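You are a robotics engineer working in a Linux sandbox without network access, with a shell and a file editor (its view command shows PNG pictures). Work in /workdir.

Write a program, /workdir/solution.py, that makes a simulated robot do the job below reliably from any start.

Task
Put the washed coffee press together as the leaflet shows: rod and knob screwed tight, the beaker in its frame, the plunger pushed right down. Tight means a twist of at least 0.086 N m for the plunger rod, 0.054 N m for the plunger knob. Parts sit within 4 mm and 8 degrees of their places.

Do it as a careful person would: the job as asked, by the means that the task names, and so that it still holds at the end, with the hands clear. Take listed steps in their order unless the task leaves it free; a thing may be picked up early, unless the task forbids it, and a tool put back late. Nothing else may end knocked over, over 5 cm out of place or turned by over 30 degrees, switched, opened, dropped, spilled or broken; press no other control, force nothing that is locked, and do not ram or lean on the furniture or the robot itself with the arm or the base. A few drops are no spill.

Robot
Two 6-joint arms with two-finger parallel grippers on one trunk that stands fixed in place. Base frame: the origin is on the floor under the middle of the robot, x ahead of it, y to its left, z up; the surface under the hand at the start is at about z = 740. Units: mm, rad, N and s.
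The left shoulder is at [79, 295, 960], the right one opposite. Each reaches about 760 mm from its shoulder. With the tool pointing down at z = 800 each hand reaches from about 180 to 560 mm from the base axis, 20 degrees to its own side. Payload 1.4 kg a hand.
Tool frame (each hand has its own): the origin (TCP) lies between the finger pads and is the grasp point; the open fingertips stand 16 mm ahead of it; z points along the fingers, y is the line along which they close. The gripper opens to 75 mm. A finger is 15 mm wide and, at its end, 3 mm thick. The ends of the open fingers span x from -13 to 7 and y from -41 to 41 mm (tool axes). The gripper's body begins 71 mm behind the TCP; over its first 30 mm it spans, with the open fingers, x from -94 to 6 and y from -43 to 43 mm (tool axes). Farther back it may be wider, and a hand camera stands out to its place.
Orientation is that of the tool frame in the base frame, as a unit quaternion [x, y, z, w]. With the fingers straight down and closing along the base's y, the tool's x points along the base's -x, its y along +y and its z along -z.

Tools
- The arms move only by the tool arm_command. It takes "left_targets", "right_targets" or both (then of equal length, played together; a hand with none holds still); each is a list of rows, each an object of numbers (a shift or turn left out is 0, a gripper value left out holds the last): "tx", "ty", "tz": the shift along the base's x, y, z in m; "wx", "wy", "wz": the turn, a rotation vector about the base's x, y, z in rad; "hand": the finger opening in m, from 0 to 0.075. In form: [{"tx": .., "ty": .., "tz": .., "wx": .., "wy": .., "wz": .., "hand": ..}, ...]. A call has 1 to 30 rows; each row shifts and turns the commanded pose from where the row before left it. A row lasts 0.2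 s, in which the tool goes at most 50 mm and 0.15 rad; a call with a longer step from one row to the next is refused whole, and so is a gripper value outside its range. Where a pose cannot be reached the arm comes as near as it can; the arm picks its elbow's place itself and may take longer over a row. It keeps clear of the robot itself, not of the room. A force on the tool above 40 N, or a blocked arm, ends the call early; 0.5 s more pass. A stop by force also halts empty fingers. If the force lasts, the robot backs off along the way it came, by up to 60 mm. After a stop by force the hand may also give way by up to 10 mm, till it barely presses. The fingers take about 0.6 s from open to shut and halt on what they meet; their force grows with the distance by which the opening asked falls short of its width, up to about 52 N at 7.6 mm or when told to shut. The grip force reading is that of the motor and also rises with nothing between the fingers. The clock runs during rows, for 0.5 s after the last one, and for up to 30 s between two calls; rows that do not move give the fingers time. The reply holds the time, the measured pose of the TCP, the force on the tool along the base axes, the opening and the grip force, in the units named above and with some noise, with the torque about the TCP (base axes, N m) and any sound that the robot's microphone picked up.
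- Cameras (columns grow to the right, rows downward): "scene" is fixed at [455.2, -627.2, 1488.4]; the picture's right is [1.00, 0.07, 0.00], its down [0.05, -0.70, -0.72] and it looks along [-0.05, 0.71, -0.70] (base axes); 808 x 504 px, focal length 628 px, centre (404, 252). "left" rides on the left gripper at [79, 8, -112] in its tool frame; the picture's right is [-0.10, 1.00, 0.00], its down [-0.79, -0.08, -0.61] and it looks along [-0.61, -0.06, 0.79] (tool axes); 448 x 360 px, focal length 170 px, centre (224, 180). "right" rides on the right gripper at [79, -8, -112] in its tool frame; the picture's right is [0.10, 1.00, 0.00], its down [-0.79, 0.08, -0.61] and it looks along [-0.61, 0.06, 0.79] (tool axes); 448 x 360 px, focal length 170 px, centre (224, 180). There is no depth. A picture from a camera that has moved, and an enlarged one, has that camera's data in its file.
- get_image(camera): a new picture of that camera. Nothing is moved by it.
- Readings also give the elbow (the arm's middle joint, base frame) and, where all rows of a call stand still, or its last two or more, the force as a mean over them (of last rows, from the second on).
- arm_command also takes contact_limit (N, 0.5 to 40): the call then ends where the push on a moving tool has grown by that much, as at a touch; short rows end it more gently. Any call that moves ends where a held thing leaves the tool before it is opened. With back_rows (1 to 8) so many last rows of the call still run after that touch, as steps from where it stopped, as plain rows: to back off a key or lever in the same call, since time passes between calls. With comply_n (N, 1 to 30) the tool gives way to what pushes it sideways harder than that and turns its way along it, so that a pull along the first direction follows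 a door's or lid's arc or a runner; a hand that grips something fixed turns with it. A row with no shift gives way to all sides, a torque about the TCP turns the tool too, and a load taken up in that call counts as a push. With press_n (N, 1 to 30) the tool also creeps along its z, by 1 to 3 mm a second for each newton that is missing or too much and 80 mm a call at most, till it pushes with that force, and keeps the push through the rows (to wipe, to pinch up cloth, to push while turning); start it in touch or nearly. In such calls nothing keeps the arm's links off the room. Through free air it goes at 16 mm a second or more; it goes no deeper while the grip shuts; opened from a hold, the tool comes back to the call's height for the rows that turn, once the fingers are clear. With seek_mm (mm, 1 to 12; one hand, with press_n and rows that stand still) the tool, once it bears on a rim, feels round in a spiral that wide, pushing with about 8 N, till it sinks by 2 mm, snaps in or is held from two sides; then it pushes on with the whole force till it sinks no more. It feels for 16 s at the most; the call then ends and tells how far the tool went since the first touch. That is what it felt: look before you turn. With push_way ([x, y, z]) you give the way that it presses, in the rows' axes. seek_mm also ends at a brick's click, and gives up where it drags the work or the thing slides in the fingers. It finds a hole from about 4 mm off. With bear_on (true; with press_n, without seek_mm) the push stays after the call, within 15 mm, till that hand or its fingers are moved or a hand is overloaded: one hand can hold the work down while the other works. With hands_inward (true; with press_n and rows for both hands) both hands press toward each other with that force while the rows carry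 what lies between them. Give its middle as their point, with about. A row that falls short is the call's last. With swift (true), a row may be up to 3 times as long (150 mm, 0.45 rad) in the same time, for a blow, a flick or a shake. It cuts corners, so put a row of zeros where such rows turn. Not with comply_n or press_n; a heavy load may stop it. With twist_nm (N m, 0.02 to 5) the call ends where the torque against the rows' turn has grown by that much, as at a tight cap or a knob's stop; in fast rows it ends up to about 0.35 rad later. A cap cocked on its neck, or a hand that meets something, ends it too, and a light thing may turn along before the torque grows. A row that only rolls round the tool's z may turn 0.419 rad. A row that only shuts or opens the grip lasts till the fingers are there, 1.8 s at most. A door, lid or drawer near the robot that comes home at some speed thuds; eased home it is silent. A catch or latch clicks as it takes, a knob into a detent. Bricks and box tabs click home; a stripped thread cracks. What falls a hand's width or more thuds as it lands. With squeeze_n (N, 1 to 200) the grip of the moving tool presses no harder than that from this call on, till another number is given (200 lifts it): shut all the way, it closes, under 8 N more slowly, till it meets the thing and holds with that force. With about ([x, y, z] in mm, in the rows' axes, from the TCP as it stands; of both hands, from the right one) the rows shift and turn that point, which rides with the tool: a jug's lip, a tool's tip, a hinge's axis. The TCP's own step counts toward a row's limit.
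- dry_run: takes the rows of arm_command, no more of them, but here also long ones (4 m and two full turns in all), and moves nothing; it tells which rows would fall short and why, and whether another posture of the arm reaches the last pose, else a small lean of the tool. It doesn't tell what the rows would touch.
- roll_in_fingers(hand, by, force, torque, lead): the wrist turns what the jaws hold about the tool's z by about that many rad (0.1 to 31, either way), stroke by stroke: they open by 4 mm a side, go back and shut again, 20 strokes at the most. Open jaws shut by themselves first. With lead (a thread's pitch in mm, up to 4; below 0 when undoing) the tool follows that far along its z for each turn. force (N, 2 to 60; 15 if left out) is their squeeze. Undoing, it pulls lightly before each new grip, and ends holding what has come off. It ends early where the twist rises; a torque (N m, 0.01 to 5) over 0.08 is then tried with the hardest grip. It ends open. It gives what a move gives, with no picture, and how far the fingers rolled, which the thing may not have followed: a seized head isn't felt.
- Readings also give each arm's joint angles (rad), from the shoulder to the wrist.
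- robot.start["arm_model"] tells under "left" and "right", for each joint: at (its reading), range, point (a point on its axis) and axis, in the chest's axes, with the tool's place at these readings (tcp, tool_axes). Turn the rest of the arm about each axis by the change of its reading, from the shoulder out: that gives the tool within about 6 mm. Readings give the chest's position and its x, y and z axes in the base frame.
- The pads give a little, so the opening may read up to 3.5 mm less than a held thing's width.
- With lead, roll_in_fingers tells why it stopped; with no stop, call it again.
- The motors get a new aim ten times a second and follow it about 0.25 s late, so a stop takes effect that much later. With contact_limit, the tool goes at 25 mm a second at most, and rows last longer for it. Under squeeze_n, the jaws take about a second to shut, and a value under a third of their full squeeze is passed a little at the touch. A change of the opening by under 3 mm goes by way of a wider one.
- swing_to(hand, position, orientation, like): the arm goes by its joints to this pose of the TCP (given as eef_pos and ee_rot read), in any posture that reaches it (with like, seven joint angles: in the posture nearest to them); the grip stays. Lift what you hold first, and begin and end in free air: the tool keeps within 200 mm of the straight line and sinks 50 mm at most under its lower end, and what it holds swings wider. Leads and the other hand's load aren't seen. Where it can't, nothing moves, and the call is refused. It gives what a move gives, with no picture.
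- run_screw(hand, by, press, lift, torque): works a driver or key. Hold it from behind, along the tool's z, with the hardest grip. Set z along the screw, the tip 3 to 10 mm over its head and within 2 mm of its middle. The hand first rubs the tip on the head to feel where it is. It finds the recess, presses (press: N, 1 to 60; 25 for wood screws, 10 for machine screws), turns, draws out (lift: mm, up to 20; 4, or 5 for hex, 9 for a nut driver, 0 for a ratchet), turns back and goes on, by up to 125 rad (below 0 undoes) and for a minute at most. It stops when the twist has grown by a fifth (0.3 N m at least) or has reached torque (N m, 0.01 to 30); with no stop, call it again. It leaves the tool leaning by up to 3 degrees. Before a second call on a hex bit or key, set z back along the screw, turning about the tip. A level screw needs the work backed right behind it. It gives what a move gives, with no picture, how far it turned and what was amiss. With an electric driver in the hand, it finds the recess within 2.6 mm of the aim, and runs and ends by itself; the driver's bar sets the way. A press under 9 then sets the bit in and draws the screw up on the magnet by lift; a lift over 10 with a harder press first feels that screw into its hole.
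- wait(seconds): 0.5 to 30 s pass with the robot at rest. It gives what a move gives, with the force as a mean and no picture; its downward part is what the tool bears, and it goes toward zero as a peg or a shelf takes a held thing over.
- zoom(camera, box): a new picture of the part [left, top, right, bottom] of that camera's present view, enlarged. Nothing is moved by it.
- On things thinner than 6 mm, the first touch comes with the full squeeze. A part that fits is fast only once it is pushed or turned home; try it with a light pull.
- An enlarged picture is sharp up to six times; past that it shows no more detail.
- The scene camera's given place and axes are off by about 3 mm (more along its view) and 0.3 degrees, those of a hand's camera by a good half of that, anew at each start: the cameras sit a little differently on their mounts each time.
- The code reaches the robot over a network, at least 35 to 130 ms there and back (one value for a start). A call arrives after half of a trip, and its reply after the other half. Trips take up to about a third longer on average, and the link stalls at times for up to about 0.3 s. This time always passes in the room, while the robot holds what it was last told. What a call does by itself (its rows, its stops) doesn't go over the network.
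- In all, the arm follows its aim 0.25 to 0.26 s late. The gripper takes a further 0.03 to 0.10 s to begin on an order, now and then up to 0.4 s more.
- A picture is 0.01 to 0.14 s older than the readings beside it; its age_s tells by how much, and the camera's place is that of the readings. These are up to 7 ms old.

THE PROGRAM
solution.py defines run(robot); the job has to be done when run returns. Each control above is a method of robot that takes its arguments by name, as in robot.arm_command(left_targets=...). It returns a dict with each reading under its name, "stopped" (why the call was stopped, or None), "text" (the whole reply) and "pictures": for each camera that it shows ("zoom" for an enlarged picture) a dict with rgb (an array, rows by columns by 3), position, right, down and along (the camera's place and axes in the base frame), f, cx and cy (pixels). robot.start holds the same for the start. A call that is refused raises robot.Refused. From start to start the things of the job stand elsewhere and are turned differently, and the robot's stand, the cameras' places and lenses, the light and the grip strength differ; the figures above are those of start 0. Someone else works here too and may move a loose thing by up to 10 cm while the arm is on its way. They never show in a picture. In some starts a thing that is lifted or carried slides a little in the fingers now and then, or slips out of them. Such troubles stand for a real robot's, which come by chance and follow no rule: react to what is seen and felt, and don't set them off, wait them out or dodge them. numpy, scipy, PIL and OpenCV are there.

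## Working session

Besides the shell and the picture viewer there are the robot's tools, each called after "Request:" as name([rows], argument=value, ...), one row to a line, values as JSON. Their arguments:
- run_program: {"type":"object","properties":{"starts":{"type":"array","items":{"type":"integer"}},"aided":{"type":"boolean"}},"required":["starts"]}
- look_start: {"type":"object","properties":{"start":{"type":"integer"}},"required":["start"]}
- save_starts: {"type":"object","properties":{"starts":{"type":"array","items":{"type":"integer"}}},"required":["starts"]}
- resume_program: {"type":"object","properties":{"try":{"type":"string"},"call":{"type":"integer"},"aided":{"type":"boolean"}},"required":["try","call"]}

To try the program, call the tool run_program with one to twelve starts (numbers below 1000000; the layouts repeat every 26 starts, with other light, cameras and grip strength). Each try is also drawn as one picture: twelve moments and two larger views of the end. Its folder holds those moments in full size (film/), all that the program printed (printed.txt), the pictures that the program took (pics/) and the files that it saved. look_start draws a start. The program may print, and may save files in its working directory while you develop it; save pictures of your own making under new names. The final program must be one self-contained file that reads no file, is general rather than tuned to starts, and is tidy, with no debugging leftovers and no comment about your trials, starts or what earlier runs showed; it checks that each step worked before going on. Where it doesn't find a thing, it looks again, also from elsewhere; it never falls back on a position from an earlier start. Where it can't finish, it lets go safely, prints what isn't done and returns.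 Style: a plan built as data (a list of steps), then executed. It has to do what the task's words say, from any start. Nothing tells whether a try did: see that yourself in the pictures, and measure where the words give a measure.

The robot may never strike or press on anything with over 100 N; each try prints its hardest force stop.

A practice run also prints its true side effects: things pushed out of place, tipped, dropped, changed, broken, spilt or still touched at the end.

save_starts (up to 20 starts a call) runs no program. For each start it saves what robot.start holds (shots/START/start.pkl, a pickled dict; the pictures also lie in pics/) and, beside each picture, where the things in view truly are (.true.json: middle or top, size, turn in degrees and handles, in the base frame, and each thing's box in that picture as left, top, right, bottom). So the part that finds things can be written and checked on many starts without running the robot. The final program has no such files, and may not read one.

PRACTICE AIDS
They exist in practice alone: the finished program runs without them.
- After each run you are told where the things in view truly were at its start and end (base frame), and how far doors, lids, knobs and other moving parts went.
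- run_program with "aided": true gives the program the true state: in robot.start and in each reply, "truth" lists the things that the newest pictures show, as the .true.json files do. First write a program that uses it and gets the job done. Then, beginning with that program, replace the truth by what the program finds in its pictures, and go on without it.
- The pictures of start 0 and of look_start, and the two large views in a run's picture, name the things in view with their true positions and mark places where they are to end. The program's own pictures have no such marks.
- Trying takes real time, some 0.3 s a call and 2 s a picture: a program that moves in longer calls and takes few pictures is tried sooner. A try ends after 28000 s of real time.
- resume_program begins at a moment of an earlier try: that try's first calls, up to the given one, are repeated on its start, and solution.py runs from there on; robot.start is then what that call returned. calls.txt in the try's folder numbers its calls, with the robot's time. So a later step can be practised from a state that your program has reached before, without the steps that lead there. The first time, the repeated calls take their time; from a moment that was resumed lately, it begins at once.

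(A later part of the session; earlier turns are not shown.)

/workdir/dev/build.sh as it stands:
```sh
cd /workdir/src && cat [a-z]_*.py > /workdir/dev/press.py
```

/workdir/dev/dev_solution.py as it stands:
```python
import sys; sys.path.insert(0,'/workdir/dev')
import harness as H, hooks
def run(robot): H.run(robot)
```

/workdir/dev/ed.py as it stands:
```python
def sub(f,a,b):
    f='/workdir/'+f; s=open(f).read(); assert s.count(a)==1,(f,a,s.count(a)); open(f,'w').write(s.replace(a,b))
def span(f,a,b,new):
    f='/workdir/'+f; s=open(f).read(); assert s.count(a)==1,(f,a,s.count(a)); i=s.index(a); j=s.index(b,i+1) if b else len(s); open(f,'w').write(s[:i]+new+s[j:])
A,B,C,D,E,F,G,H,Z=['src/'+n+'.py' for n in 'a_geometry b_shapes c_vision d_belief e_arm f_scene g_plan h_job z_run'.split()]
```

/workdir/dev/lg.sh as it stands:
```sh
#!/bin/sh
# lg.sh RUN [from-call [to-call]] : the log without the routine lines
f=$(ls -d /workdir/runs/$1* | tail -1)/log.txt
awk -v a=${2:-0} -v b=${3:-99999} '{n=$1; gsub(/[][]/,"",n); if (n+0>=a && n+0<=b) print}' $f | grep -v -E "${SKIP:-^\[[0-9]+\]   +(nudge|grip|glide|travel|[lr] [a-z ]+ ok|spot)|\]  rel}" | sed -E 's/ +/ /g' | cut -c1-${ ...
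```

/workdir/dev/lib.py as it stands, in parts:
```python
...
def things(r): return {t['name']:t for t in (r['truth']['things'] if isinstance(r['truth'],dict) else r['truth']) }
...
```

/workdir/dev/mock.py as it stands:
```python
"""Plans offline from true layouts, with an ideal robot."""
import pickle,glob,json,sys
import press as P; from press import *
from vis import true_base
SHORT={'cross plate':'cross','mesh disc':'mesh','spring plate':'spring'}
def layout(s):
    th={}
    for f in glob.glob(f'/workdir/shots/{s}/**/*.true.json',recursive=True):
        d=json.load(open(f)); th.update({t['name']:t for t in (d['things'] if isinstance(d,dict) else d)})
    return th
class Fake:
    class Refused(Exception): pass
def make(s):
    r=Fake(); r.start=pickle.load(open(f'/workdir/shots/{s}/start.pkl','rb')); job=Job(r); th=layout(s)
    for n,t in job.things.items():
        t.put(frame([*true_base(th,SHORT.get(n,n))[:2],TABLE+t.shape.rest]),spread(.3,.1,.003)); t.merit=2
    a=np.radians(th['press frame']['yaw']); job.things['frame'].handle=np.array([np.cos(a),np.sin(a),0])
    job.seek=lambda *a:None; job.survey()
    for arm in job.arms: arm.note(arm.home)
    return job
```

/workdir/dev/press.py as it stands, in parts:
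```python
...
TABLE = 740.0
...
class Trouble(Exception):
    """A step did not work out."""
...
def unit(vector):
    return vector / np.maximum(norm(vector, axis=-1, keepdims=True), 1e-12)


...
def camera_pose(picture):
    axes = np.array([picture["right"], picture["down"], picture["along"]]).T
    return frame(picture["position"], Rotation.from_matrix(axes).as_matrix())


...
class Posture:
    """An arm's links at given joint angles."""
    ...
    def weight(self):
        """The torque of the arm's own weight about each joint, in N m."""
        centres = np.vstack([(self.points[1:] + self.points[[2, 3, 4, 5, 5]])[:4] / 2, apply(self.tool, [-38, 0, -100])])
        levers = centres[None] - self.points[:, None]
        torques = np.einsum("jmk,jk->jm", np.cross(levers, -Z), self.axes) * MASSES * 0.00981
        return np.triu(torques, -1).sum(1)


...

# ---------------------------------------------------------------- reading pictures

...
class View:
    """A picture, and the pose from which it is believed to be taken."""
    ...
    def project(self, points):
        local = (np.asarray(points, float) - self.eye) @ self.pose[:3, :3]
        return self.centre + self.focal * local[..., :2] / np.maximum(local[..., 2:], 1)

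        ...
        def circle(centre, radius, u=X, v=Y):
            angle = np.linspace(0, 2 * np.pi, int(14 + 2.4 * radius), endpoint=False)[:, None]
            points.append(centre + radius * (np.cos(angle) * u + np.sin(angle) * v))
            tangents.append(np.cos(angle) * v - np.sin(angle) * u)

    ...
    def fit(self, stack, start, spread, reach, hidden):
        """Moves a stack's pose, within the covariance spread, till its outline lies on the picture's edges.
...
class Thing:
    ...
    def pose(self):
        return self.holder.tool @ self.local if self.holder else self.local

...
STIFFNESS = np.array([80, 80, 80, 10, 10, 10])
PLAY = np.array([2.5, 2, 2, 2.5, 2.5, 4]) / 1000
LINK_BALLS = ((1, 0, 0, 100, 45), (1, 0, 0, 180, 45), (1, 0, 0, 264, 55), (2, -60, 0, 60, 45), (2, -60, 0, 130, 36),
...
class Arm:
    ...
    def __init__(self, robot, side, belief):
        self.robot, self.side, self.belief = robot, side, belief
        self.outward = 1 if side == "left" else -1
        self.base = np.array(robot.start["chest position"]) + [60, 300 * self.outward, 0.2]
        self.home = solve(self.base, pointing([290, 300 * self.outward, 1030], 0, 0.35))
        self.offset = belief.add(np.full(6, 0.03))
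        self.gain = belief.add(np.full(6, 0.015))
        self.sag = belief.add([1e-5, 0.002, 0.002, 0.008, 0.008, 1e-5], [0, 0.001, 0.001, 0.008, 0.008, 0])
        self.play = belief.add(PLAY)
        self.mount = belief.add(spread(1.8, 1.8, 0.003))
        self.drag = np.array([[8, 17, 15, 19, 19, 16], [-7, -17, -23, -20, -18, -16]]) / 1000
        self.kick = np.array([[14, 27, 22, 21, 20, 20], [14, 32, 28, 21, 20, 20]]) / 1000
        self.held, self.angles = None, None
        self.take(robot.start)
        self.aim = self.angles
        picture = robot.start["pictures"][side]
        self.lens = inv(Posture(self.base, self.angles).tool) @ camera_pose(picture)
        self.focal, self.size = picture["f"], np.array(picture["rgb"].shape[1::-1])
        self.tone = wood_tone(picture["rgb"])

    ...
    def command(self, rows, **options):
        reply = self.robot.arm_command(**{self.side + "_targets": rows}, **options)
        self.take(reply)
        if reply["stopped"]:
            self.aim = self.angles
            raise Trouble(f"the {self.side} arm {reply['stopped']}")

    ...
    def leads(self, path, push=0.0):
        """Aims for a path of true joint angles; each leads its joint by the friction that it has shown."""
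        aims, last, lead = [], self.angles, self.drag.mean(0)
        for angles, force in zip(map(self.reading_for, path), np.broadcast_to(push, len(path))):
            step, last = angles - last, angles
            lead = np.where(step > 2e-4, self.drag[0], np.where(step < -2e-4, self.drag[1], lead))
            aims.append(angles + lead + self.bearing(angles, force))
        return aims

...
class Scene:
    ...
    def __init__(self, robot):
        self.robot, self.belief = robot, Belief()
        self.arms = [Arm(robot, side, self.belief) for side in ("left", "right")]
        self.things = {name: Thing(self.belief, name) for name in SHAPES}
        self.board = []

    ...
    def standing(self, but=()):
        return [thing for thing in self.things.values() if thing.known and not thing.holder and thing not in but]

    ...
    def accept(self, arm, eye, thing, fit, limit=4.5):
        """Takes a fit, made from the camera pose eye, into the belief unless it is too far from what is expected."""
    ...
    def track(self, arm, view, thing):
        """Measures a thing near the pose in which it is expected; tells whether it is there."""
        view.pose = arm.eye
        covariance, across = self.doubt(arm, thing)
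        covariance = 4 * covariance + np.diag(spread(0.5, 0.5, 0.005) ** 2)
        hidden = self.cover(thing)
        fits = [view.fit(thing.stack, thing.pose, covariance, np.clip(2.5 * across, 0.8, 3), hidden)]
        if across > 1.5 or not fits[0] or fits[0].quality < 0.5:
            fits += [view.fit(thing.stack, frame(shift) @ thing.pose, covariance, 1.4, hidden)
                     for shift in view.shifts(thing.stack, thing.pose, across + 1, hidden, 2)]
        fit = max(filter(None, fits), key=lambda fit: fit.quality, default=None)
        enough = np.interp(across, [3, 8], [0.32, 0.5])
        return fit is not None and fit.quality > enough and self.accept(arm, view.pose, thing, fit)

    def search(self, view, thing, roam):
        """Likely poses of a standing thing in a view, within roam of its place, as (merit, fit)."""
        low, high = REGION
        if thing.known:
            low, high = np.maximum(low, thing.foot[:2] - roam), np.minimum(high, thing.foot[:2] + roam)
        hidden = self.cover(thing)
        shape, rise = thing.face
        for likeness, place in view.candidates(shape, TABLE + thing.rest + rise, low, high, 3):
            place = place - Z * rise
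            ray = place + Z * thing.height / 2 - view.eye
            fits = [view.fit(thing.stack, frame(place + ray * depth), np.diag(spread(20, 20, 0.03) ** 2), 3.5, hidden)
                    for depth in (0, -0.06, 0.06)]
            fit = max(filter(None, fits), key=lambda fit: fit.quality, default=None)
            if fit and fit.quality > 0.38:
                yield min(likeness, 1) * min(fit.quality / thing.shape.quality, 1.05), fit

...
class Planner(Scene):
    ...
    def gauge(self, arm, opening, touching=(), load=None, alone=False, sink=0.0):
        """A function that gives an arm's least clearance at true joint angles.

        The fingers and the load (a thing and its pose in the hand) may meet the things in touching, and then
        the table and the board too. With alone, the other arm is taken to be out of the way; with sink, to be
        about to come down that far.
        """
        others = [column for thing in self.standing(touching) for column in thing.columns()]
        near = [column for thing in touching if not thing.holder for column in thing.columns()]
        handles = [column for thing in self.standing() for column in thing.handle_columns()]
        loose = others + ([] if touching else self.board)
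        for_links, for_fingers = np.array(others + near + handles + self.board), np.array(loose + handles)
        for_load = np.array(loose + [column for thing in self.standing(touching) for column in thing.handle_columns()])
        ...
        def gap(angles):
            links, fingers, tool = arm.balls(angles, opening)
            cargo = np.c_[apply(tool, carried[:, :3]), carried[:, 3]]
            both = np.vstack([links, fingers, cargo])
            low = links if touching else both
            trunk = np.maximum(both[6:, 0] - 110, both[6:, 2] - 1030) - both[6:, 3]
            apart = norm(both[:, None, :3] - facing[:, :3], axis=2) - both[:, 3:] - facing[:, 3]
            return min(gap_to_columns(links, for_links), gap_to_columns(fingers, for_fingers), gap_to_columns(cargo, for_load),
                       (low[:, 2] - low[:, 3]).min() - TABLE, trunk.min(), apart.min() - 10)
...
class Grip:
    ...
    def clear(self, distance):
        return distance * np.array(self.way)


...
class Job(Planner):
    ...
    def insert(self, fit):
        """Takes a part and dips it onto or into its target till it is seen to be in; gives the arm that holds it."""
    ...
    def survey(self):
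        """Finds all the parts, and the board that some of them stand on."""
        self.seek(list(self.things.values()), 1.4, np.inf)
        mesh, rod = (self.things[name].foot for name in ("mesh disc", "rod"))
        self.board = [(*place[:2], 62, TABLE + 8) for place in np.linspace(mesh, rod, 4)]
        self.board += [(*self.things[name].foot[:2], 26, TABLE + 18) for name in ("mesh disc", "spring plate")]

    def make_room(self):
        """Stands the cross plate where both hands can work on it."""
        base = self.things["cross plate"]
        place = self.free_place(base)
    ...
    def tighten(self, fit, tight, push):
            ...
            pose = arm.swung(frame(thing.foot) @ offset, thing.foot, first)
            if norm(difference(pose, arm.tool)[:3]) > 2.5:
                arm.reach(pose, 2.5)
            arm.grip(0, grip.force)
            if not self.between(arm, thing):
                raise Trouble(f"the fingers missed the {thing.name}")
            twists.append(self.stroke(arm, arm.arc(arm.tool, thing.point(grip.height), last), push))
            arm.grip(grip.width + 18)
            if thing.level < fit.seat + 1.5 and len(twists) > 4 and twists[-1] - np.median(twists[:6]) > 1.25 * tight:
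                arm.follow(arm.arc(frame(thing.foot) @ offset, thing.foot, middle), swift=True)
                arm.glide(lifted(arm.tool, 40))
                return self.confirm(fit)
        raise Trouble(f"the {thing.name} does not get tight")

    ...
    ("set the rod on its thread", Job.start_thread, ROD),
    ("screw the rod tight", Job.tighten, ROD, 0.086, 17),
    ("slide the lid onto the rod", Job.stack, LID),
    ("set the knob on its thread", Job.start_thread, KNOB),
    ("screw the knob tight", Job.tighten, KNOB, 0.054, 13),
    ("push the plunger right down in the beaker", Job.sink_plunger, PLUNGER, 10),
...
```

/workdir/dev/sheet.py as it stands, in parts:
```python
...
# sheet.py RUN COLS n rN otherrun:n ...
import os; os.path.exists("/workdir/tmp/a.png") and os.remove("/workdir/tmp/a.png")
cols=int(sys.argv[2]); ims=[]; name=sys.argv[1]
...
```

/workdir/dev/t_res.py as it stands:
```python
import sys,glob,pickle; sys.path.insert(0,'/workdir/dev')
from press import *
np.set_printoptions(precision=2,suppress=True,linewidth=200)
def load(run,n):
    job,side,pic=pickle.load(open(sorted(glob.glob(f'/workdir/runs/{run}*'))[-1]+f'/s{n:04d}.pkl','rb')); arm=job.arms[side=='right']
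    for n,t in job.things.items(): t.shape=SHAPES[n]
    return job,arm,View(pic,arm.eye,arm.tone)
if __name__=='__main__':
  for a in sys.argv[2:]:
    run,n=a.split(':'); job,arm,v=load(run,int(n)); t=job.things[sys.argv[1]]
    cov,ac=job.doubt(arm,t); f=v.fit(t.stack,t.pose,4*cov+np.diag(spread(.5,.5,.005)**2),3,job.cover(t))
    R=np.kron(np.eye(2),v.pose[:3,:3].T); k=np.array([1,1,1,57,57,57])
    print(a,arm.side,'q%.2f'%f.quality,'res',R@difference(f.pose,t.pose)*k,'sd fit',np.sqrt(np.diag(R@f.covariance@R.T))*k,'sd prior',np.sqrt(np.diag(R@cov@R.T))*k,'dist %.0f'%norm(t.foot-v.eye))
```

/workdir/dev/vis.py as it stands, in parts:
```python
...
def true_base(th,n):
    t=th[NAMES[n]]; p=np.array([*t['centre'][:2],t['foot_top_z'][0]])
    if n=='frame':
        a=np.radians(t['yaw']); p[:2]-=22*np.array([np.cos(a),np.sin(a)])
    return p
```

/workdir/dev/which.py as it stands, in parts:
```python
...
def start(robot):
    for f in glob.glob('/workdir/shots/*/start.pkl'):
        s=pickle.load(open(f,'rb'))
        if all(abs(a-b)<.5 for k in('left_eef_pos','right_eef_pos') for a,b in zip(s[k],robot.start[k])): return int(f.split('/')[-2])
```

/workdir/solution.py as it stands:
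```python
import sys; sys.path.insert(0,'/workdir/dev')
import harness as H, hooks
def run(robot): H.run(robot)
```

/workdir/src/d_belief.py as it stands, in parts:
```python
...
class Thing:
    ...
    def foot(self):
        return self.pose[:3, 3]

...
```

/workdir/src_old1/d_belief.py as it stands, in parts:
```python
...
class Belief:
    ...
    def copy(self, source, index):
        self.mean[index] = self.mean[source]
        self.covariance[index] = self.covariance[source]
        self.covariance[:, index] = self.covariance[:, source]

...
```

```bash
cd /workdir; cp -r src src_old5; cd dev; python3 - <<'E'
from ed import *
sub(E,'''PLAY = np''','''GEAR_FRICTION = np.array([0, 1.9, 1.9, 0, 0, 0]) / 1000
PLAY = np''')
sub(E,'[[8, 17, 15, 19, 19, 16], [-7, -17, -23, -20, -18, -16]]','[[8, 7.5, 4.5, 17, 19, 16], [-7, -11.5, -11.5, -20, -18, -16]]')
sub(E,'''        if reply["stopped"]:
            self.aim = self.angles
            raise Trouble(f"the {self.side} arm {reply['stopped']}")''','''        if reply["stopped"] or "out of reach" in reply["text"]:
            self.aim = self.angles
            raise Trouble(f"the {self.side} arm {reply['stopped'] or 'fell short'}")''')
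sub(E,'''each leads its joint by the friction that it has shown."""''','''each leads its joint by its friction, which grows with its load."""''')
sub(E,'''            lead = np.where(step > 2e-4, self.drag[0], np.where(step < -2e-4, self.drag[1], lead))''','''            forth, back = self.drag + np.outer([1, -1], GEAR_FRICTION * abs(Posture(self.base, angles).weight()))
            lead = np.where(step > 2e-4, forth, np.where(step < -2e-4, back, lead))''')
sub(G,'''trunk = np.maximum(both[6:, 0] - 110, both[6:, 2] - 1030) - both[6:, 3]''','''trunk = both[6:, 0] - both[6:, 3] - 110''')
sub(F,'''        enough = np.interp(across, [3, 8], [0.32, 0.5])
        return fit is not None and fit.quality > enough and self.accept(arm, view.pose, thing, fit)
''','''        enough = np.interp(across, [3, 8], [0.32, 0.5])
        if fit is None or fit.quality < enough:
            return False
        if self.accept(arm, view.pose, thing, fit):
            return True
        near = view.fit(thing.stack, thing.pose, covariance / 25, 1, hidden)
        return near is not None and near.quality > max(enough, 0.75 * fit.quality) and self.accept(arm, view.pose, thing, near)
''')
E
sh build.sh; cd ..; cat > dev/t_tr.py <<'E'
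from t_res import *
import press as P
fs=[]; f0=P.View.fit
def ff(s,*a): r=f0(s,*a); fs.append(r); return r
P.View.fit=ff
for n in (256,263,264,302,303):
    job,arm,v=load('033_start0',n); b,t=job.things['cross plate'],job.things['rod']
    job.track(arm,v,b); fs.clear(); ok=job.track(arm,v,t); print(n,ok,[(round(f.quality,2),f.pose[2,3].round(1)) for f in fs],(t.foot-b.foot))
E
cd dev; python3 t_tr.py
```

```text
256 True [(np.float64(0.49), np.float64(748.8)), (np.float64(0.47), np.float64(750.0)), (np.float64(0.48), np.float64(752.2))] [ 0.12 -0.26  9.06]
263 True [(np.float64(0.49), np.float64(748.5)), (np.float64(0.49), np.float64(749.5)), (np.float64(0.53), np.float64(743.6)), (np.float64(0.51), np.float64(747.5))] [ 0.1  -0.2   8.49]
264 True [(np.float64(0.48), np.float64(748.6)), (np.float64(0.48), np.float64(749.3)), (np.float64(0.56), np.float64(743.4)), (np.float64(0.47), np.float64(747.5))] [ 0.14 -0.2   8.14]
302 True [(np.float64(0.48), np.float64(749.0)), (np.float64(0.47), np.float64(749.2)), (np.float64(0.54), np.float64(743.1)), (np.float64(0.48), np.float64(747.6))] [ 0.13 -0.23  8.43]
303 True [(np.float64(0.48), np.float64(748.9)), (np.float64(0.48), np.float64(749.2)), (np.float64(0.55), np.float64(742.0)), (np.float64(0.47), np.float64(747.2))] [ 0.16 -0.2   8.16]
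```

```bash
cd /workdir/dev; python3 - <<'E'
from ed import *
span(F,'''        fit = max(filter(None, fits), key=lambda fit: fit.quality, default=None)
        enough''','''    def search(''','''        fits = sorted(filter(None, fits), key=lambda fit: -fit.quality)
        enough = np.interp(across, [3, 8], [0.32, 0.5])
        return any(self.accept(arm, view.pose, thing, fit) for fit in fits if fit.quality > max(enough, 0.8 * fits[0].quality))

''')
sub(Z,'0.086, 17','0.086, 23')
sub(Z,'0.054, 13','0.054, 23')
sub(H,'''len(twists) > 4 and twists[-1] - np.median(twists[:6]) > 1.25 * tight:''','''len(twists) > 4 and min(twists[-2:]) - np.median(twists[:6]) > 1.25 * tight:''')
E
cat ed.py; sh build.sh; sed -n '/def track/,/def search/p' press.py; python3 t_tr.py; (timeout 560 python3 sim.py '[0,1,2]' | tail -8)
```

```text
def sub(f,a,b):
    f='/workdir/'+f; s=open(f).read(); assert s.count(a)==1,(f,a,s.count(a)); open(f,'w').write(s.replace(a,b))
def span(f,a,b,new):
    f='/workdir/'+f; s=open(f).read(); assert s.count(a)==1,(f,a,s.count(a)); i=s.index(a); j=s.index(b,i+1) if b else len(s); open(f,'w').write(s[:i]+new+s[j:])
A,B,C,D,E,F,G,H,Z=['src/'+n+'.py' for n in 'a_geometry b_shapes c_vision d_belief e_arm f_scene g_plan h_job z_run'.split()]
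    def track(self, arm, view, thing):
        """Measures a thing near the pose in which it is expected; tells whether it is there."""
        view.pose = arm.eye
        covariance, across = self.doubt(arm, thing)
        covariance = 4 * covariance + np.diag(spread(0.5, 0.5, 0.005) ** 2)
        hidden = self.cover(thing)
        fits = [view.fit(thing.stack, thing.pose, covariance, np.clip(2.5 * across, 0.8, 3), hidden)]
        if across > 1.5 or not fits[0] or fits[0].quality < 0.5:
            fits += [view.fit(thing.stack, frame(shift) @ thing.pose, covariance, 1.4, hidden)
                     for shift in view.shifts(thing.stack, thing.pose, across + 1, hidden, 2)]
        fits = sorted(filter(None, fits), key=lambda fit: -fit.quality)
        enough = np.interp(across, [3, 8], [0.32, 0.5])
        return any(self.accept(arm, view.pose, thing, fit) for fit in fits if fit.quality > max(enough, 0.8 * fits[0].quality))

    def search(self, view, thing, roam):
256 True [(np.float64(0.49), np.float64(748.8)), (np.float64(0.47), np.float64(750.0)), (np.float64(0.48), np.float64(752.2))] [ 0.12 -0.26  9.06]
263 True [(np.float64(0.49), np.float64(748.5)), (np.float64(0.49), np.float64(749.5)), (np.float64(0.53), np.float64(743.6))] [ 0.1  -0.23  8.53]
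264 True [(np.float64(0.48), np.float64(748.6)), (np.float64(0.48), np.float64(749.3)), (np.float64(0.56), np.float64(743.4))] [ 0.15 -0.23  8.22]
302 True [(np.float64(0.48), np.float64(749.0)), (np.float64(0.47), np.float64(749.2)), (np.float64(0.54), np.float64(743.1))] [ 0.13 -0.26  8.47]
303 True [(np.float64(0.48), np.float64(748.9)), (np.float64(0.48), np.float64(749.2)), (np.float64(0.55), np.float64(742.0))] [ 0.15 -0.25  8.27]
9/0 FAIL stack: the right camera finds no place to look from @post
9/2 FAIL stack: the right camera finds no place to look from @post
37 of 39
```

```bash
cd /workdir; cat dev/sim.py; ls runs/033_start2/film | head -20
```

```text
"""Runs the whole plan with an ideal robot and ideal sight, to test the planning."""
import sys,traceback,time; sys.path.insert(0,'/workdir/dev')
import os; os.environ['OMP_NUM_THREADS']='1'; os.environ['OPENBLAS_NUM_THREADS']='1'
from mock import *
np.set_printoptions(precision=2,suppress=True,linewidth=200)
notes=[]; cur={}
def send(s,aims,swift=False):
    s.note(s.reading_for(cur['end']) if cur.get('end') is not None else s.angles); cur['end']=None
Arm.send=send
L=Arm.leads
def leads(s,path,push=0.): cur['end']=path[-1]; cur['rows']=cur.get('rows',0)+len(path); return [s.angles]
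Arm.leads=leads
Arm.anchor=lambda s:None
def trim(s,point,goal,free,tol):
    miss=(np.eye(3)-np.outer(free,free)/(free@free))@(goal-point); s.note(s.reading_for(solve(s.base,frame(miss)@s.tool)))
Arm.trim=trim
def grip(s,o,f=200):
    if o: s.opening=o
    else:
        t=min([t for t in cur['job'].things.values() if t.known and t.name in GRIPS],key=lambda t:norm(t.point(GRIPS[t.name].height)-s.tool[:3,3])); s.opening=GRIPS[t.name].width-2
Arm.grip=grip
Scene.look=lambda s,arm,*th,**k:[True]*len(th)
Job.hangs=lambda *a:True
Scene.orient=lambda *a:None
S=Job.stroke
def stroke(s,arm,path,p):
    a=abs(path[0]-path[-1])[5]; S(arm,path,p); cur['n']=cur.get('n',0)+1; cur['ang']=a; return .1+.2*(cur['n']>4)
Job.stroke=stroke
SE=Job.measure
def measure(s,eyes,t,d): t.level=min(t.level,cur['fit'].seat); return SE(s,eyes,t,d)
Job.measure=measure
CG=Job.choose_grasp
def cg(s,t,*a):
    r=CG(s,t,*a); notes.append(f'{t.name[:2]}:{r[0].side[0]}{np.arccos(-r[1][2,2]):.2f}'); return r
Job.choose_grasp=cg
def variant(s,k):
    job=make(s)
    if k:
        rng=np.random.default_rng(1000*s+k); T=job.things
        if k%2:
            for t in T.values(): t.put(frame(t.foot*[1,-1,1]),spread(.3,.1,.003))
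        shift=np.r_[rng.uniform(-20,20),rng.uniform(-30,30),0]
        for t in T.values(): t.put(frame(t.foot+shift),spread(.3,.1,.003))
        for n in rng.permutation(['cross plate','lid','knob','frame','beaker'])[:2]:
            for _ in range(50):
                a=rng.uniform(0,7); p=T[n].foot+rng.uniform(30,90)*np.array([np.cos(a),np.sin(a),0])
                if 260<p[0]<660 and all(norm((p-o.foot)[:2])>o.shape.radius+T[n].shape.radius+45+25*('frame' in (o.name,n)) for o in T.values() if o is not T[n]): T[n].put(frame(p),spread(.3,.1,.003)); break
        for _ in range(50):
            a=rng.uniform(0,7); T['frame'].handle=np.array([np.cos(a),np.sin(a),0])
            if all(norm((T['frame'].foot+75*T['frame'].handle-o.foot)[:2])>o.shape.radius+20 for o in T.values() if o.name!='frame'): break
        job.survey()
    return job
def one(sk):
    s,k=sk; notes.clear(); cur.clear(); job=cur['job']=variant(s,k); t0=time.time(); ok=True
    try:
        for label,step,*a in PLAN[1:]:
            cur.update(n=0,fit=a[0] if a else None); step(job,*a)
            if step is Job.tighten: notes.append('sw%.1f'%cur['ang'])
            if step is Job.make_room: notes.append(str([int(norm((job.things['cross plate'].foot-a.base)[:2])) for a in job.arms]))
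    except Trouble as e: notes.append(f'FAIL {step.__name__}: {e} @'+traceback.extract_tb(sys.exc_info()[2])[-2].name); ok=False; pickle.dump(job.things and {n:(t.foot,t.known) for n,t in job.things.items()},open(f'/workdir/tmp/fail{s}_{k}.pkl','wb'))
    except Exception as e: notes.append(traceback.format_exc()[-500:]); ok=False
    return ok,f'{s}/{k} {time.time()-t0:.0f}s '+' '.join(notes)
if __name__=='__main__':
    from multiprocessing import Pool
    ks=eval(sys.argv[1]); ss=eval(sys.argv[2]) if len(sys.argv)>2 else range(13)
    res=Pool(2).map(one,[(s,k) for k in ks for s in ss],1)
    for ok,t in res:
        if not ok or len(res)<=13: print(t if len(res)<=13 else t.split()[0]+' '+t[t.find('FAIL'):])
    print(sum(r[0] for r in res),'of',len(res))
00_0s.png
01_61s.png
02_117s.png
03_171s.png
04_241s.png
05_335s.png
06_464s.png
07_650s.png
08_897s.png
09_1055s.png
10_1235s.png
11_1381s.png
```

View /workdir/runs/033_start2/film.png

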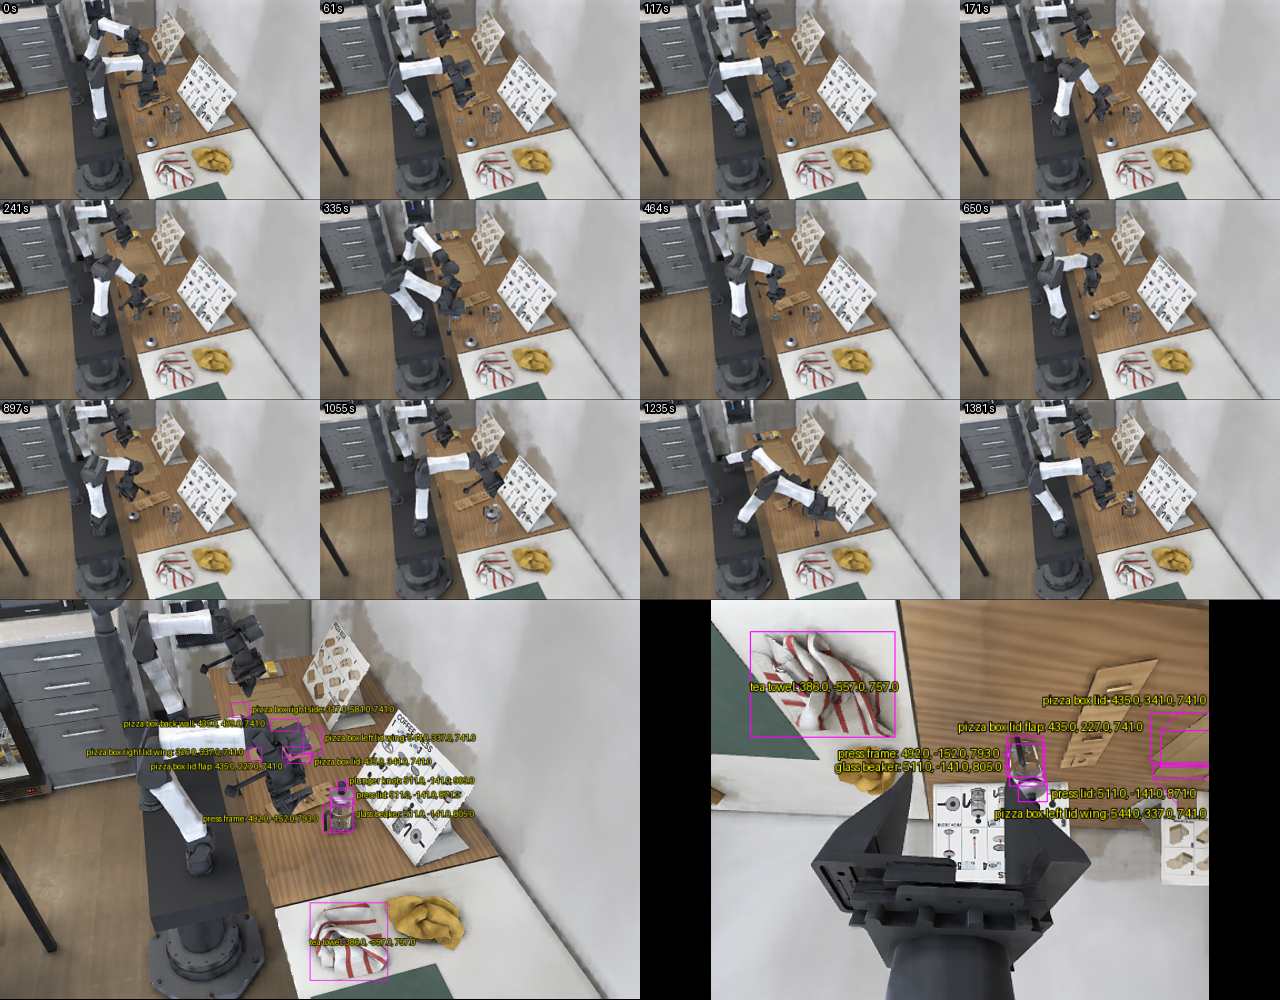

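```bash
cd /workdir/dev; python3 - <<'E'
from ed import *
sub(G,'''trunk = both[6:, 0] - both[6:, 3] - 110''','''x, y, z, radius = both[6:].T
            trunk = np.minimum(np.maximum(x - 110, z - 1030), np.hypot(x, y) - 100) - radius''')
E
sh build.sh; python3 sim.py '[0,2]' '[9]'; python3 - <<'E'
import sys; sys.path.insert(0,'/workdir/dev')
from mock import *
for s in range(13):
    th=layout(s)
    if s==0: print({n:{k:v for k,v in t.items() if k!='box'} for n,t in th.items() if 'leaf' in n or 'towel' in n or 'board' in n or 'rack' in n}); print(list(th))
    print(s,[(n[:14],np.round(t.get('middle',t.get('top'))).astype(int).tolist()) for n,t in th.items() if not any(w in n for w in('mesh','spring','plunger','pizza'))])
E
```

```text
9/0 23s cr:r0.26 [497, 297] me:r0.26 sp:r0.40 ro:l0.55 sw3.0 li:l0.55 kn:r0.26 sw3.0 pl:r0.55 be:l1.18
9/2 23s cr:r0.26 [519, 302] me:r0.26 sp:r0.55 ro:l0.55 sw3.0 li:l0.55 kn:r0.26 sw3.0 pl:r0.55 be:l1.22
2 of 2
{'drying board': {'name': 'drying board', 'centre': [343.0, 80.0, 749.0], 'size': [90.0, 250.0, 18.0], 'yaw': -48.0, 'tilt': 0, 'foot_top_z': [740.0, 758.0]}, 'leaflet': {'name': 'leaflet', 'centre': [549.0, 326.0, 873.0], 'size': [420.0, 193.0, 265.0], 'yaw': -49.0, 'tilt': 0, 'foot_top_z': [740.0, 1005.0]}}
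['cross plate', 'mesh disc', 'spring plate', 'press lid', 'glass beaker', 'press frame', 'plunger rod', 'plunger knob', 'drying board', 'leaflet', 'pizza box lid flap', 'pizza box left lid wing', 'pizza box lid']AttributeError: 'NoneType' object has no attribute 'rint'

The above exception was the direct cause of the following exception:

Traceback (most recent call last):
  File "<stdin>", line 6, in <module>
TypeError: loop of ufunc does not support argument 0 of type NoneType which has no callable rint method
```

```bash
cd /workdir/dev; python3 - <<'E'
import sys; sys.path.insert(0,'/workdir/dev')
from mock import *
import matplotlib
E
python3 - <<'E'
import sys; sys.path.insert(0,'/workdir/dev')
from mock import *
ims=[]
for s in range(13):
    th=layout(s); im=np.full((330,440,3),255,np.uint8)
    px=lambda p:(int(220-p[1]*.3),int(310-p[0]*.3))
    for n,t in th.items():
        if 'centre' not in t: continue
        c,sz,a=t['centre'],t['size'],t.get('yaw',0)
        pts=cv2.boxPoints(((c[0],c[1]),(sz[0],sz[1]),a or 0))
        col=(0,0,255) if 'leaf' in n else (0,0,0) if any(w in n for w in('cross','mesh','spring','press','beaker','plunger')) else (200,120,0)
        cv2.polylines(im,[np.int32([px(p) for p in pts])],True,col); cv2.putText(im,n.split()[-1][:5] if 'plate' not in n else n[:3],px(c),0,.3,col)
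        if 'leaf' in n: print(s,c,sz,a)
    for y in(300,-300): cv2.circle(im,px((60,y)),5,(0,150,0))
    cv2.putText(im,str(s),(5,15),0,.6,(0,0,0)); ims.append(im)
while len(ims)%4: ims.append(ims[0]*0)
cv2.imwrite('/workdir/tmp/a.png',np.vstack([np.hstack(ims[i:i+4]) for i in range(0,16,4)]))
E
```

```text
0 [549.0, 326.0, 873.0] [420.0, 193.0, 265.0] -49.0Traceback (most recent call last):
  File "<stdin>", line 3, in <module>
ModuleNotFoundError: No module named 'matplotlib'
Traceback (most recent call last):
  File "<stdin>", line 9, in <module>
KeyError: 'size'
```

View /workdir/tmp/a.png

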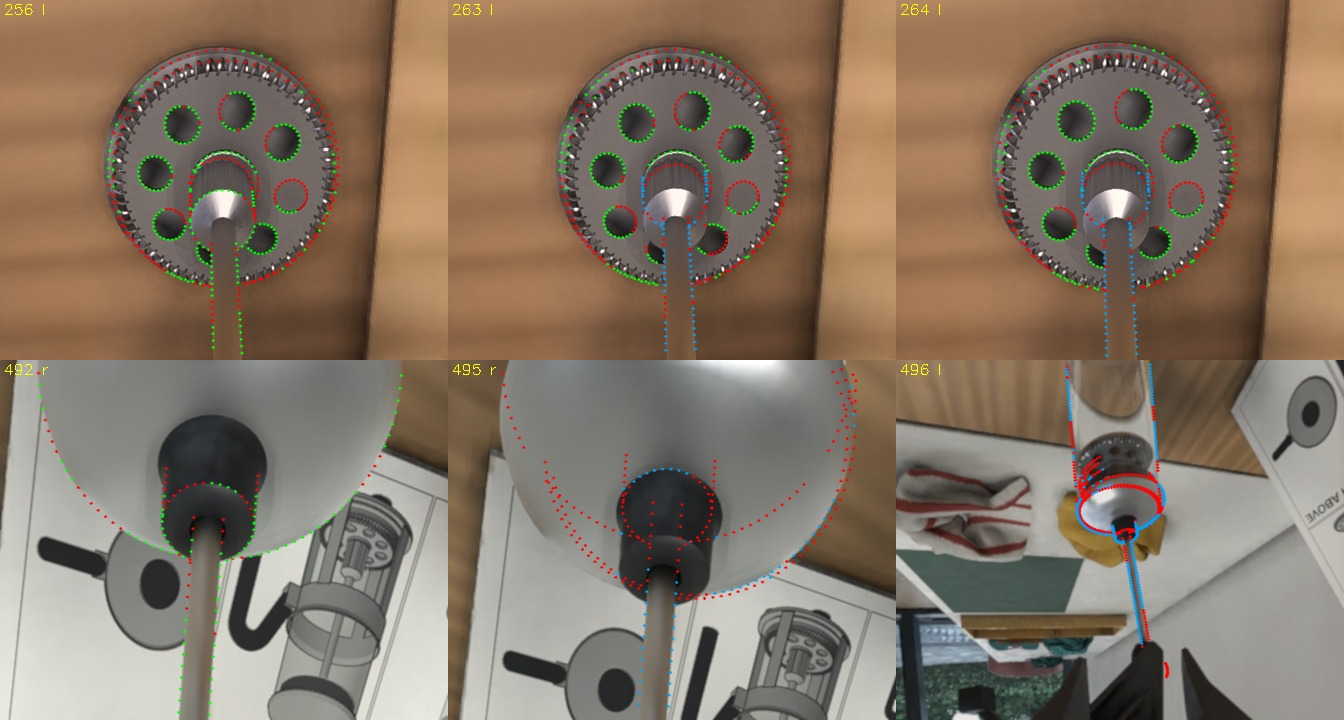

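```bash
cd /workdir/dev; cat > t_lay.py <<'E'
import sys; sys.path.insert(0,'/workdir/dev')
from mock import *
ims=[]
for s in range(13):
    th=layout(s); im=np.full((300,400,3),255,np.uint8)
    px=lambda p:(int(200-p[1]*.3),int(290-p[0]*.3))
    for n,t in th.items():
        if 'centre' not in t or 'size' not in t: continue
        c,sz,a=t['centre'],t['size'],t.get('yaw',0)
        pts=cv2.boxPoints(((c[0],c[1]),(sz[0],sz[1]),a or 0))
        col=(0,0,255) if 'leaf' in n else (0,0,0) if any(w in n for w in('cross','mesh','spring','press','beaker','plunger')) else (200,120,0)
        cv2.polylines(im,[np.int32([px(p) for p in pts])],True,col); cv2.putText(im,n.split()[-1][:5] if 'plate' not in n else n[:3],px(c),0,.3,col)
        if 'leaf' in n: print(s,c,sz,a)
    for y in(300,-300): cv2.circle(im,px((60,y)),5,(0,150,0))
    cv2.putText(im,str(s),(5,15),0,.6,(0,0,0)); ims.append(im)
while len(ims)%4: ims.append(ims[0]*0)
cv2.imwrite('/workdir/tmp/a.png',np.vstack([np.hstack(ims[i:i+4]) for i in range(0,16,4)]))
E
python3 t_lay.py
```

```text
0 [549.0, 326.0, 873.0] [420.0, 193.0, 265.0] -49.0
```

View /workdir/tmp/a.png

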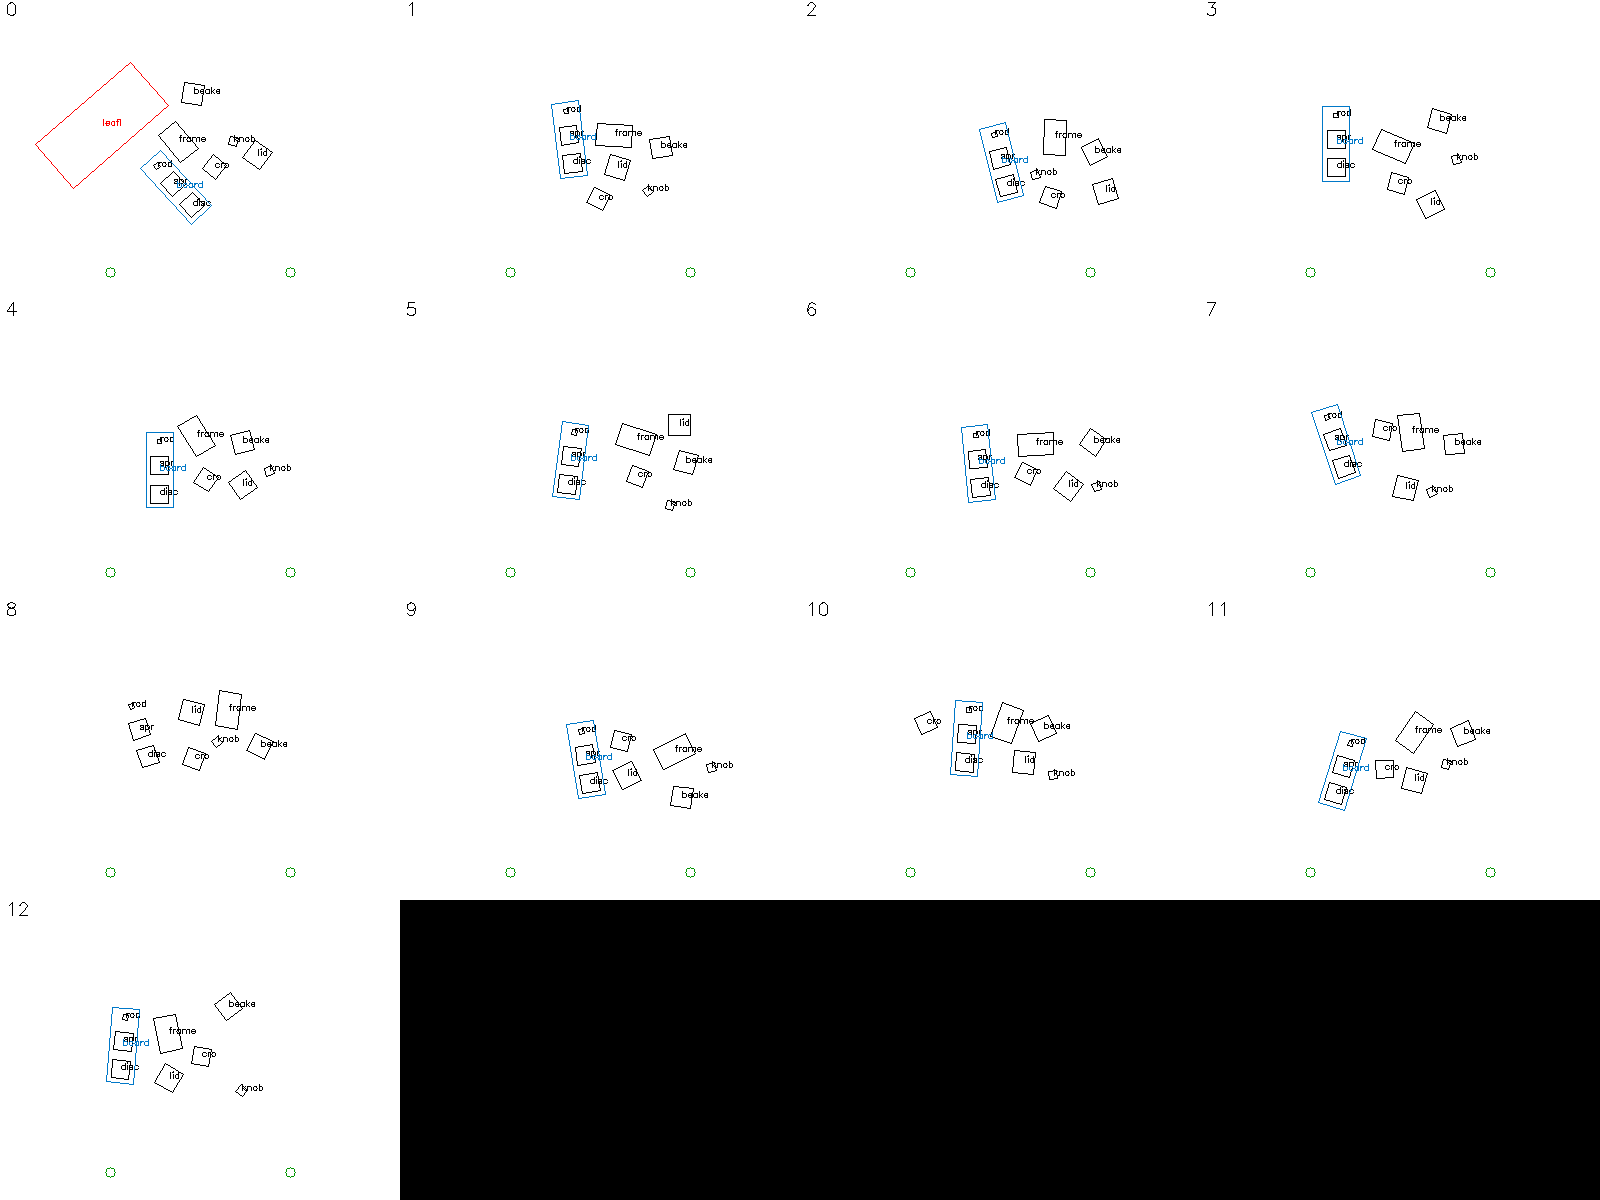

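```bash
cd /workdir/dev; cat > t_lay2.py <<'E'
import sys; sys.path.insert(0,'/workdir/dev')
from mock import *
ims=[]
for s in range(12):
    st=pickle.load(open(f'/workdir/shots/{s}/start.pkl','rb')); pic=st['pictures']['scene']; th=layout(s)
    v=View(pic,camera_pose(pic),(.5,120)); im=pic['rgb'][...,::-1].copy()
    rod,mesh=(np.r_[true_base(th,n)[:2],740] for n in('rod','mesh')); d=unit(rod-mesh); l=np.cross(Z,d)
    q=[rod+d*135+l*255,rod+d*135-l*165,rod+d*285-l*165+Z*260,rod+d*285+l*255+Z*260]
    cv2.polylines(im,[np.int32(v.project(np.array(q)))],True,(0,0,255),2)
    cv2.putText(im,str(s),(5,35),0,1.2,(0,255,255),2); ims.append(cv2.resize(im,None,fx=.62,fy=.62,interpolation=cv2.INTER_AREA))
cv2.imwrite('/workdir/tmp/a.png',np.vstack([np.hstack(ims[i:i+3]) for i in range(0,12,3)]))
E
python3 t_lay2.py
```

```text
(no output)
```

View /workdir/tmp/a.png

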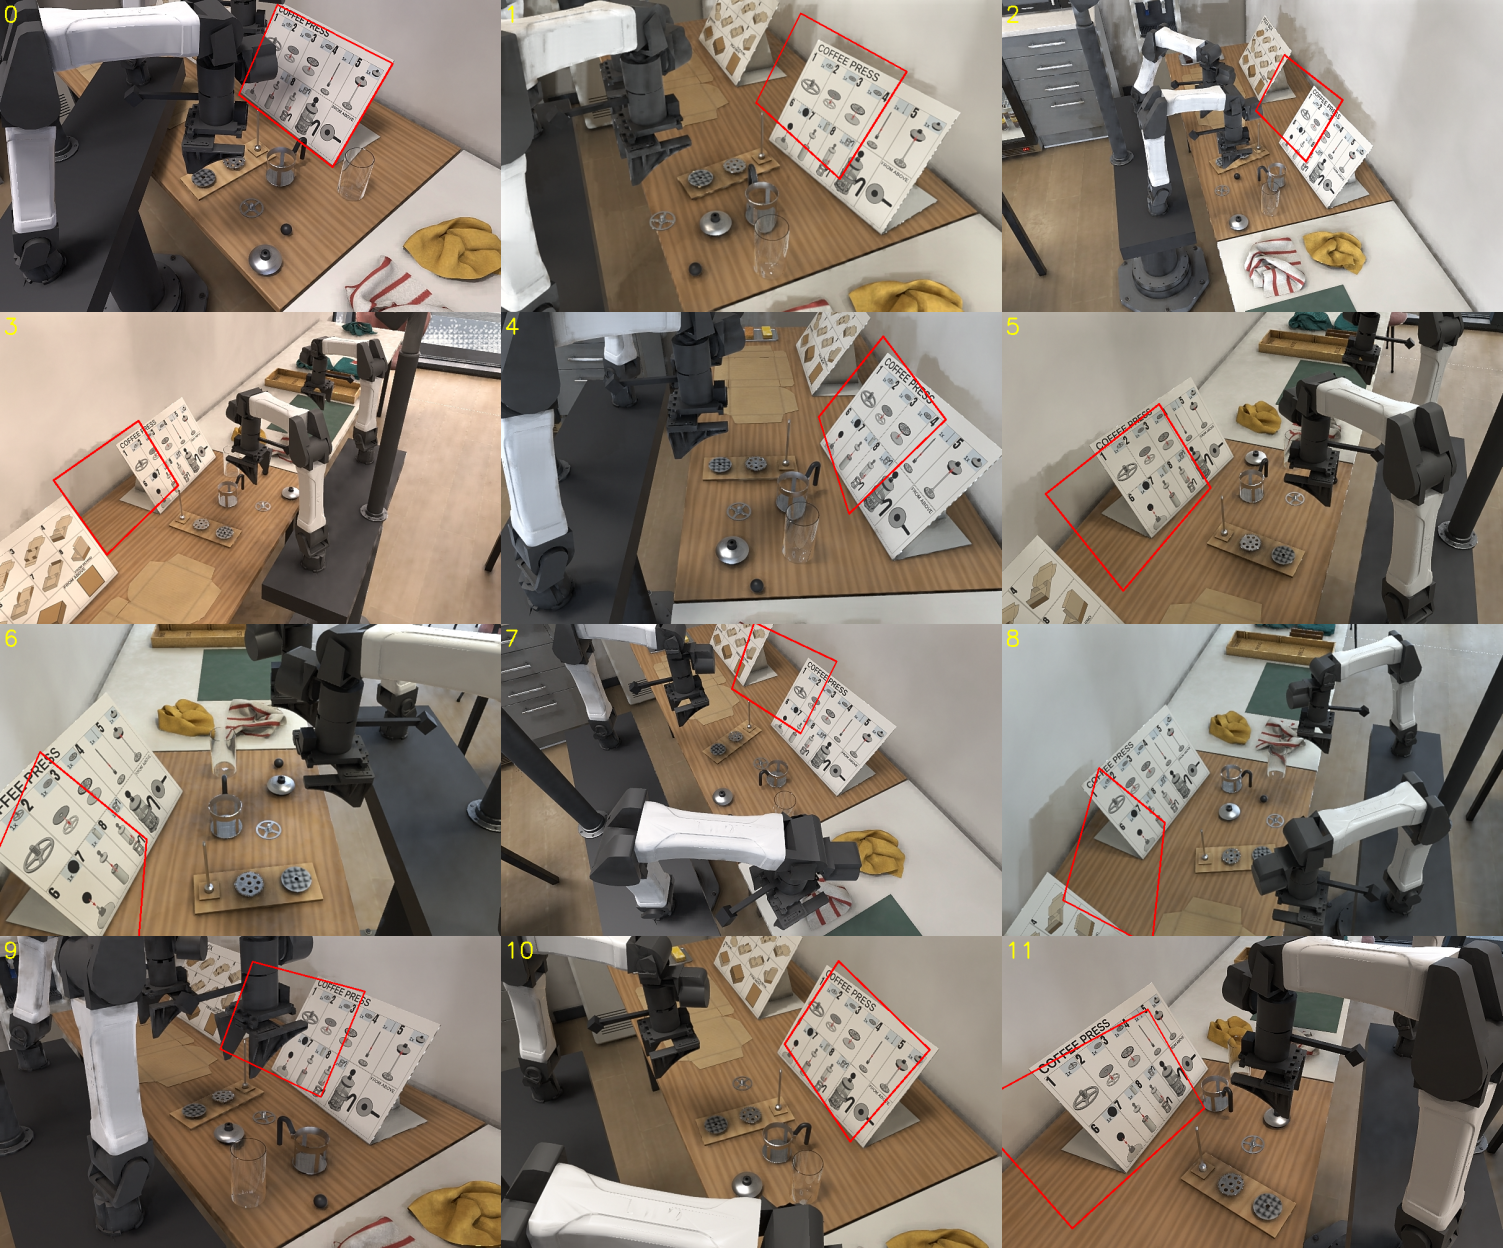

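```bash
cd /workdir/dev; sed -i 's/self\.board/self.fixtures/g' ../src/*.py; python3 - <<'E'
from ed import *
sub(H,'''        """Finds all the parts, and the board that some of them stand on."""''','''        """Finds all the parts; their places tell where the drying board lies and the leaflet leans behind them."""''')
sub(H,'''TABLE + 18) for name in ("mesh disc", "spring plate")]
''','''TABLE + 18) for name in ("mesh disc", "spring plate")]
        rear = unit((rod - mesh)[:2])
        last = max((thing.foot[:2] for thing in self.standing()), key=rear.dot)
        self.fixtures += [(*(last + rear * (2000 + back)), 2000, TABLE + top) for back, top in ((80, 90), (130, 180), (180, 270))]
''')
sub(G,'''the table and the board too''','''the table and the fixtures too''')
E
sh build.sh; cd ..; grep -h -E "STOP|out of the hand|thud" runs/0[23]*/log.txt /dev/null | sed -E 's/^\[[0-9]+\] +//' | cut -c1-130 | sort | uniq -c | sort -rn; grep -l -E "out of the hand|left the|leaves" runs/0*/log.txt; ls runs | wc -l; cd dev; timeout 560 python3 sim.py '[0,1,2]'
```

```text
      4 TEXT heard: thud
      2 TEXT heard: thud, thud, thud
      2 TEXT heard: thud, thud
      1 STOP stopped in row 4 (right hand): the force on the tool passed its limit at 40 N (the readings are from after the stop); the com
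      1 STOP stopped in row 4 (left hand): the held thing left the tool; the commanded pose is now the measured one
      1 STOP stopped in row 4 (left hand): the arm was blocked; the commanded pose is now the measured one
      1 STOP stopped in row 19 (left hand): the held thing left the tool; the commanded pose is now the measured one
runs/030_start4/log.txt
runs/031_start7/log.txt
65
39 of 39
```

```bash
cd /workdir; for r in 030_start4 031_start7; do echo == $r; n=$(grep -E "left the tool" runs/$r/log.txt | head -1 | sed -E 's/^\[([0-9]+)\].*/\1/'); grep STEP runs/$r/log.txt | awk -v n=$n '{m=$1; gsub(/[][]/,"",m); if(m+0<=n) l=$0} END{print l}'; SKIP='nudge|spot| [lr] [a-z ]+ (ok)' dev/lg.sh $r $((n-8)) $((n+3)); done; ls runs | awk -F_ '$1>=28' | wc -l; ls runs | awk -F_ '$1>=28{print $2}' | sort | uniq -c | tr '\n' ' '
```

```text
== 030_start4
[30] STEP 2 lay the mesh disc on the cross plate t 75.3 20:18:21
[36] glide l miss [ 0.1 -0.5 -0.3 -0.1 -0.1 -0.2]
[38] glide l miss [ 0. -1.4 -0.9 -0. 0.1 -0.3]
[41] grip l 0 -> 58.0
[42] glide l miss [ 0.9 0.2 1. -0.1 -0.5 0.1]
[43] STOP stopped in row 19 (left hand): the held thing left the tool; the commanded pose is now the measured one
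[43] TEXT heard: thud
[43] RECOVER Trouble('the left arm stopped in row 19 (left hand): the held thing left the tool; the commanded pose is now the measured one') ['stack', 'g', 'insert', 'pre
[45] grip l 55.4 -> 55.1
== 031_start7
[0] STEP 0 find the parts t 0 20:46:06
[56] grip l 75 -> 74.5
[57] glide l miss [-0.2 0.4 -0.9 0. -0. 0.1]
[59] glide l miss [ 0.5 -0.3 0.2 -0. -0. 0.1]
[60] down [ 2. -1.2 -0.4] 7.2
[62] grip l 0 -> 57.1
[63] STOP stopped in row 4 (left hand): the held thing left the tool; the commanded pose is now the measured one
[63] FAIL Traceback (most recent call last):
27
      2 start0       1 start1       1 start10       3 start12       2 start2       3 start3       3 start4       4 start5       2 start6       2 start7       2 start8       2 start9 
```

```bash
cd /workdir; cp dev/dev_solution.py solution.py; df -h /workdir | tail -1; du -sh runs
```

```text
/dev/vda        252G  6.7G   75G   9% /
5.2G	runs
```

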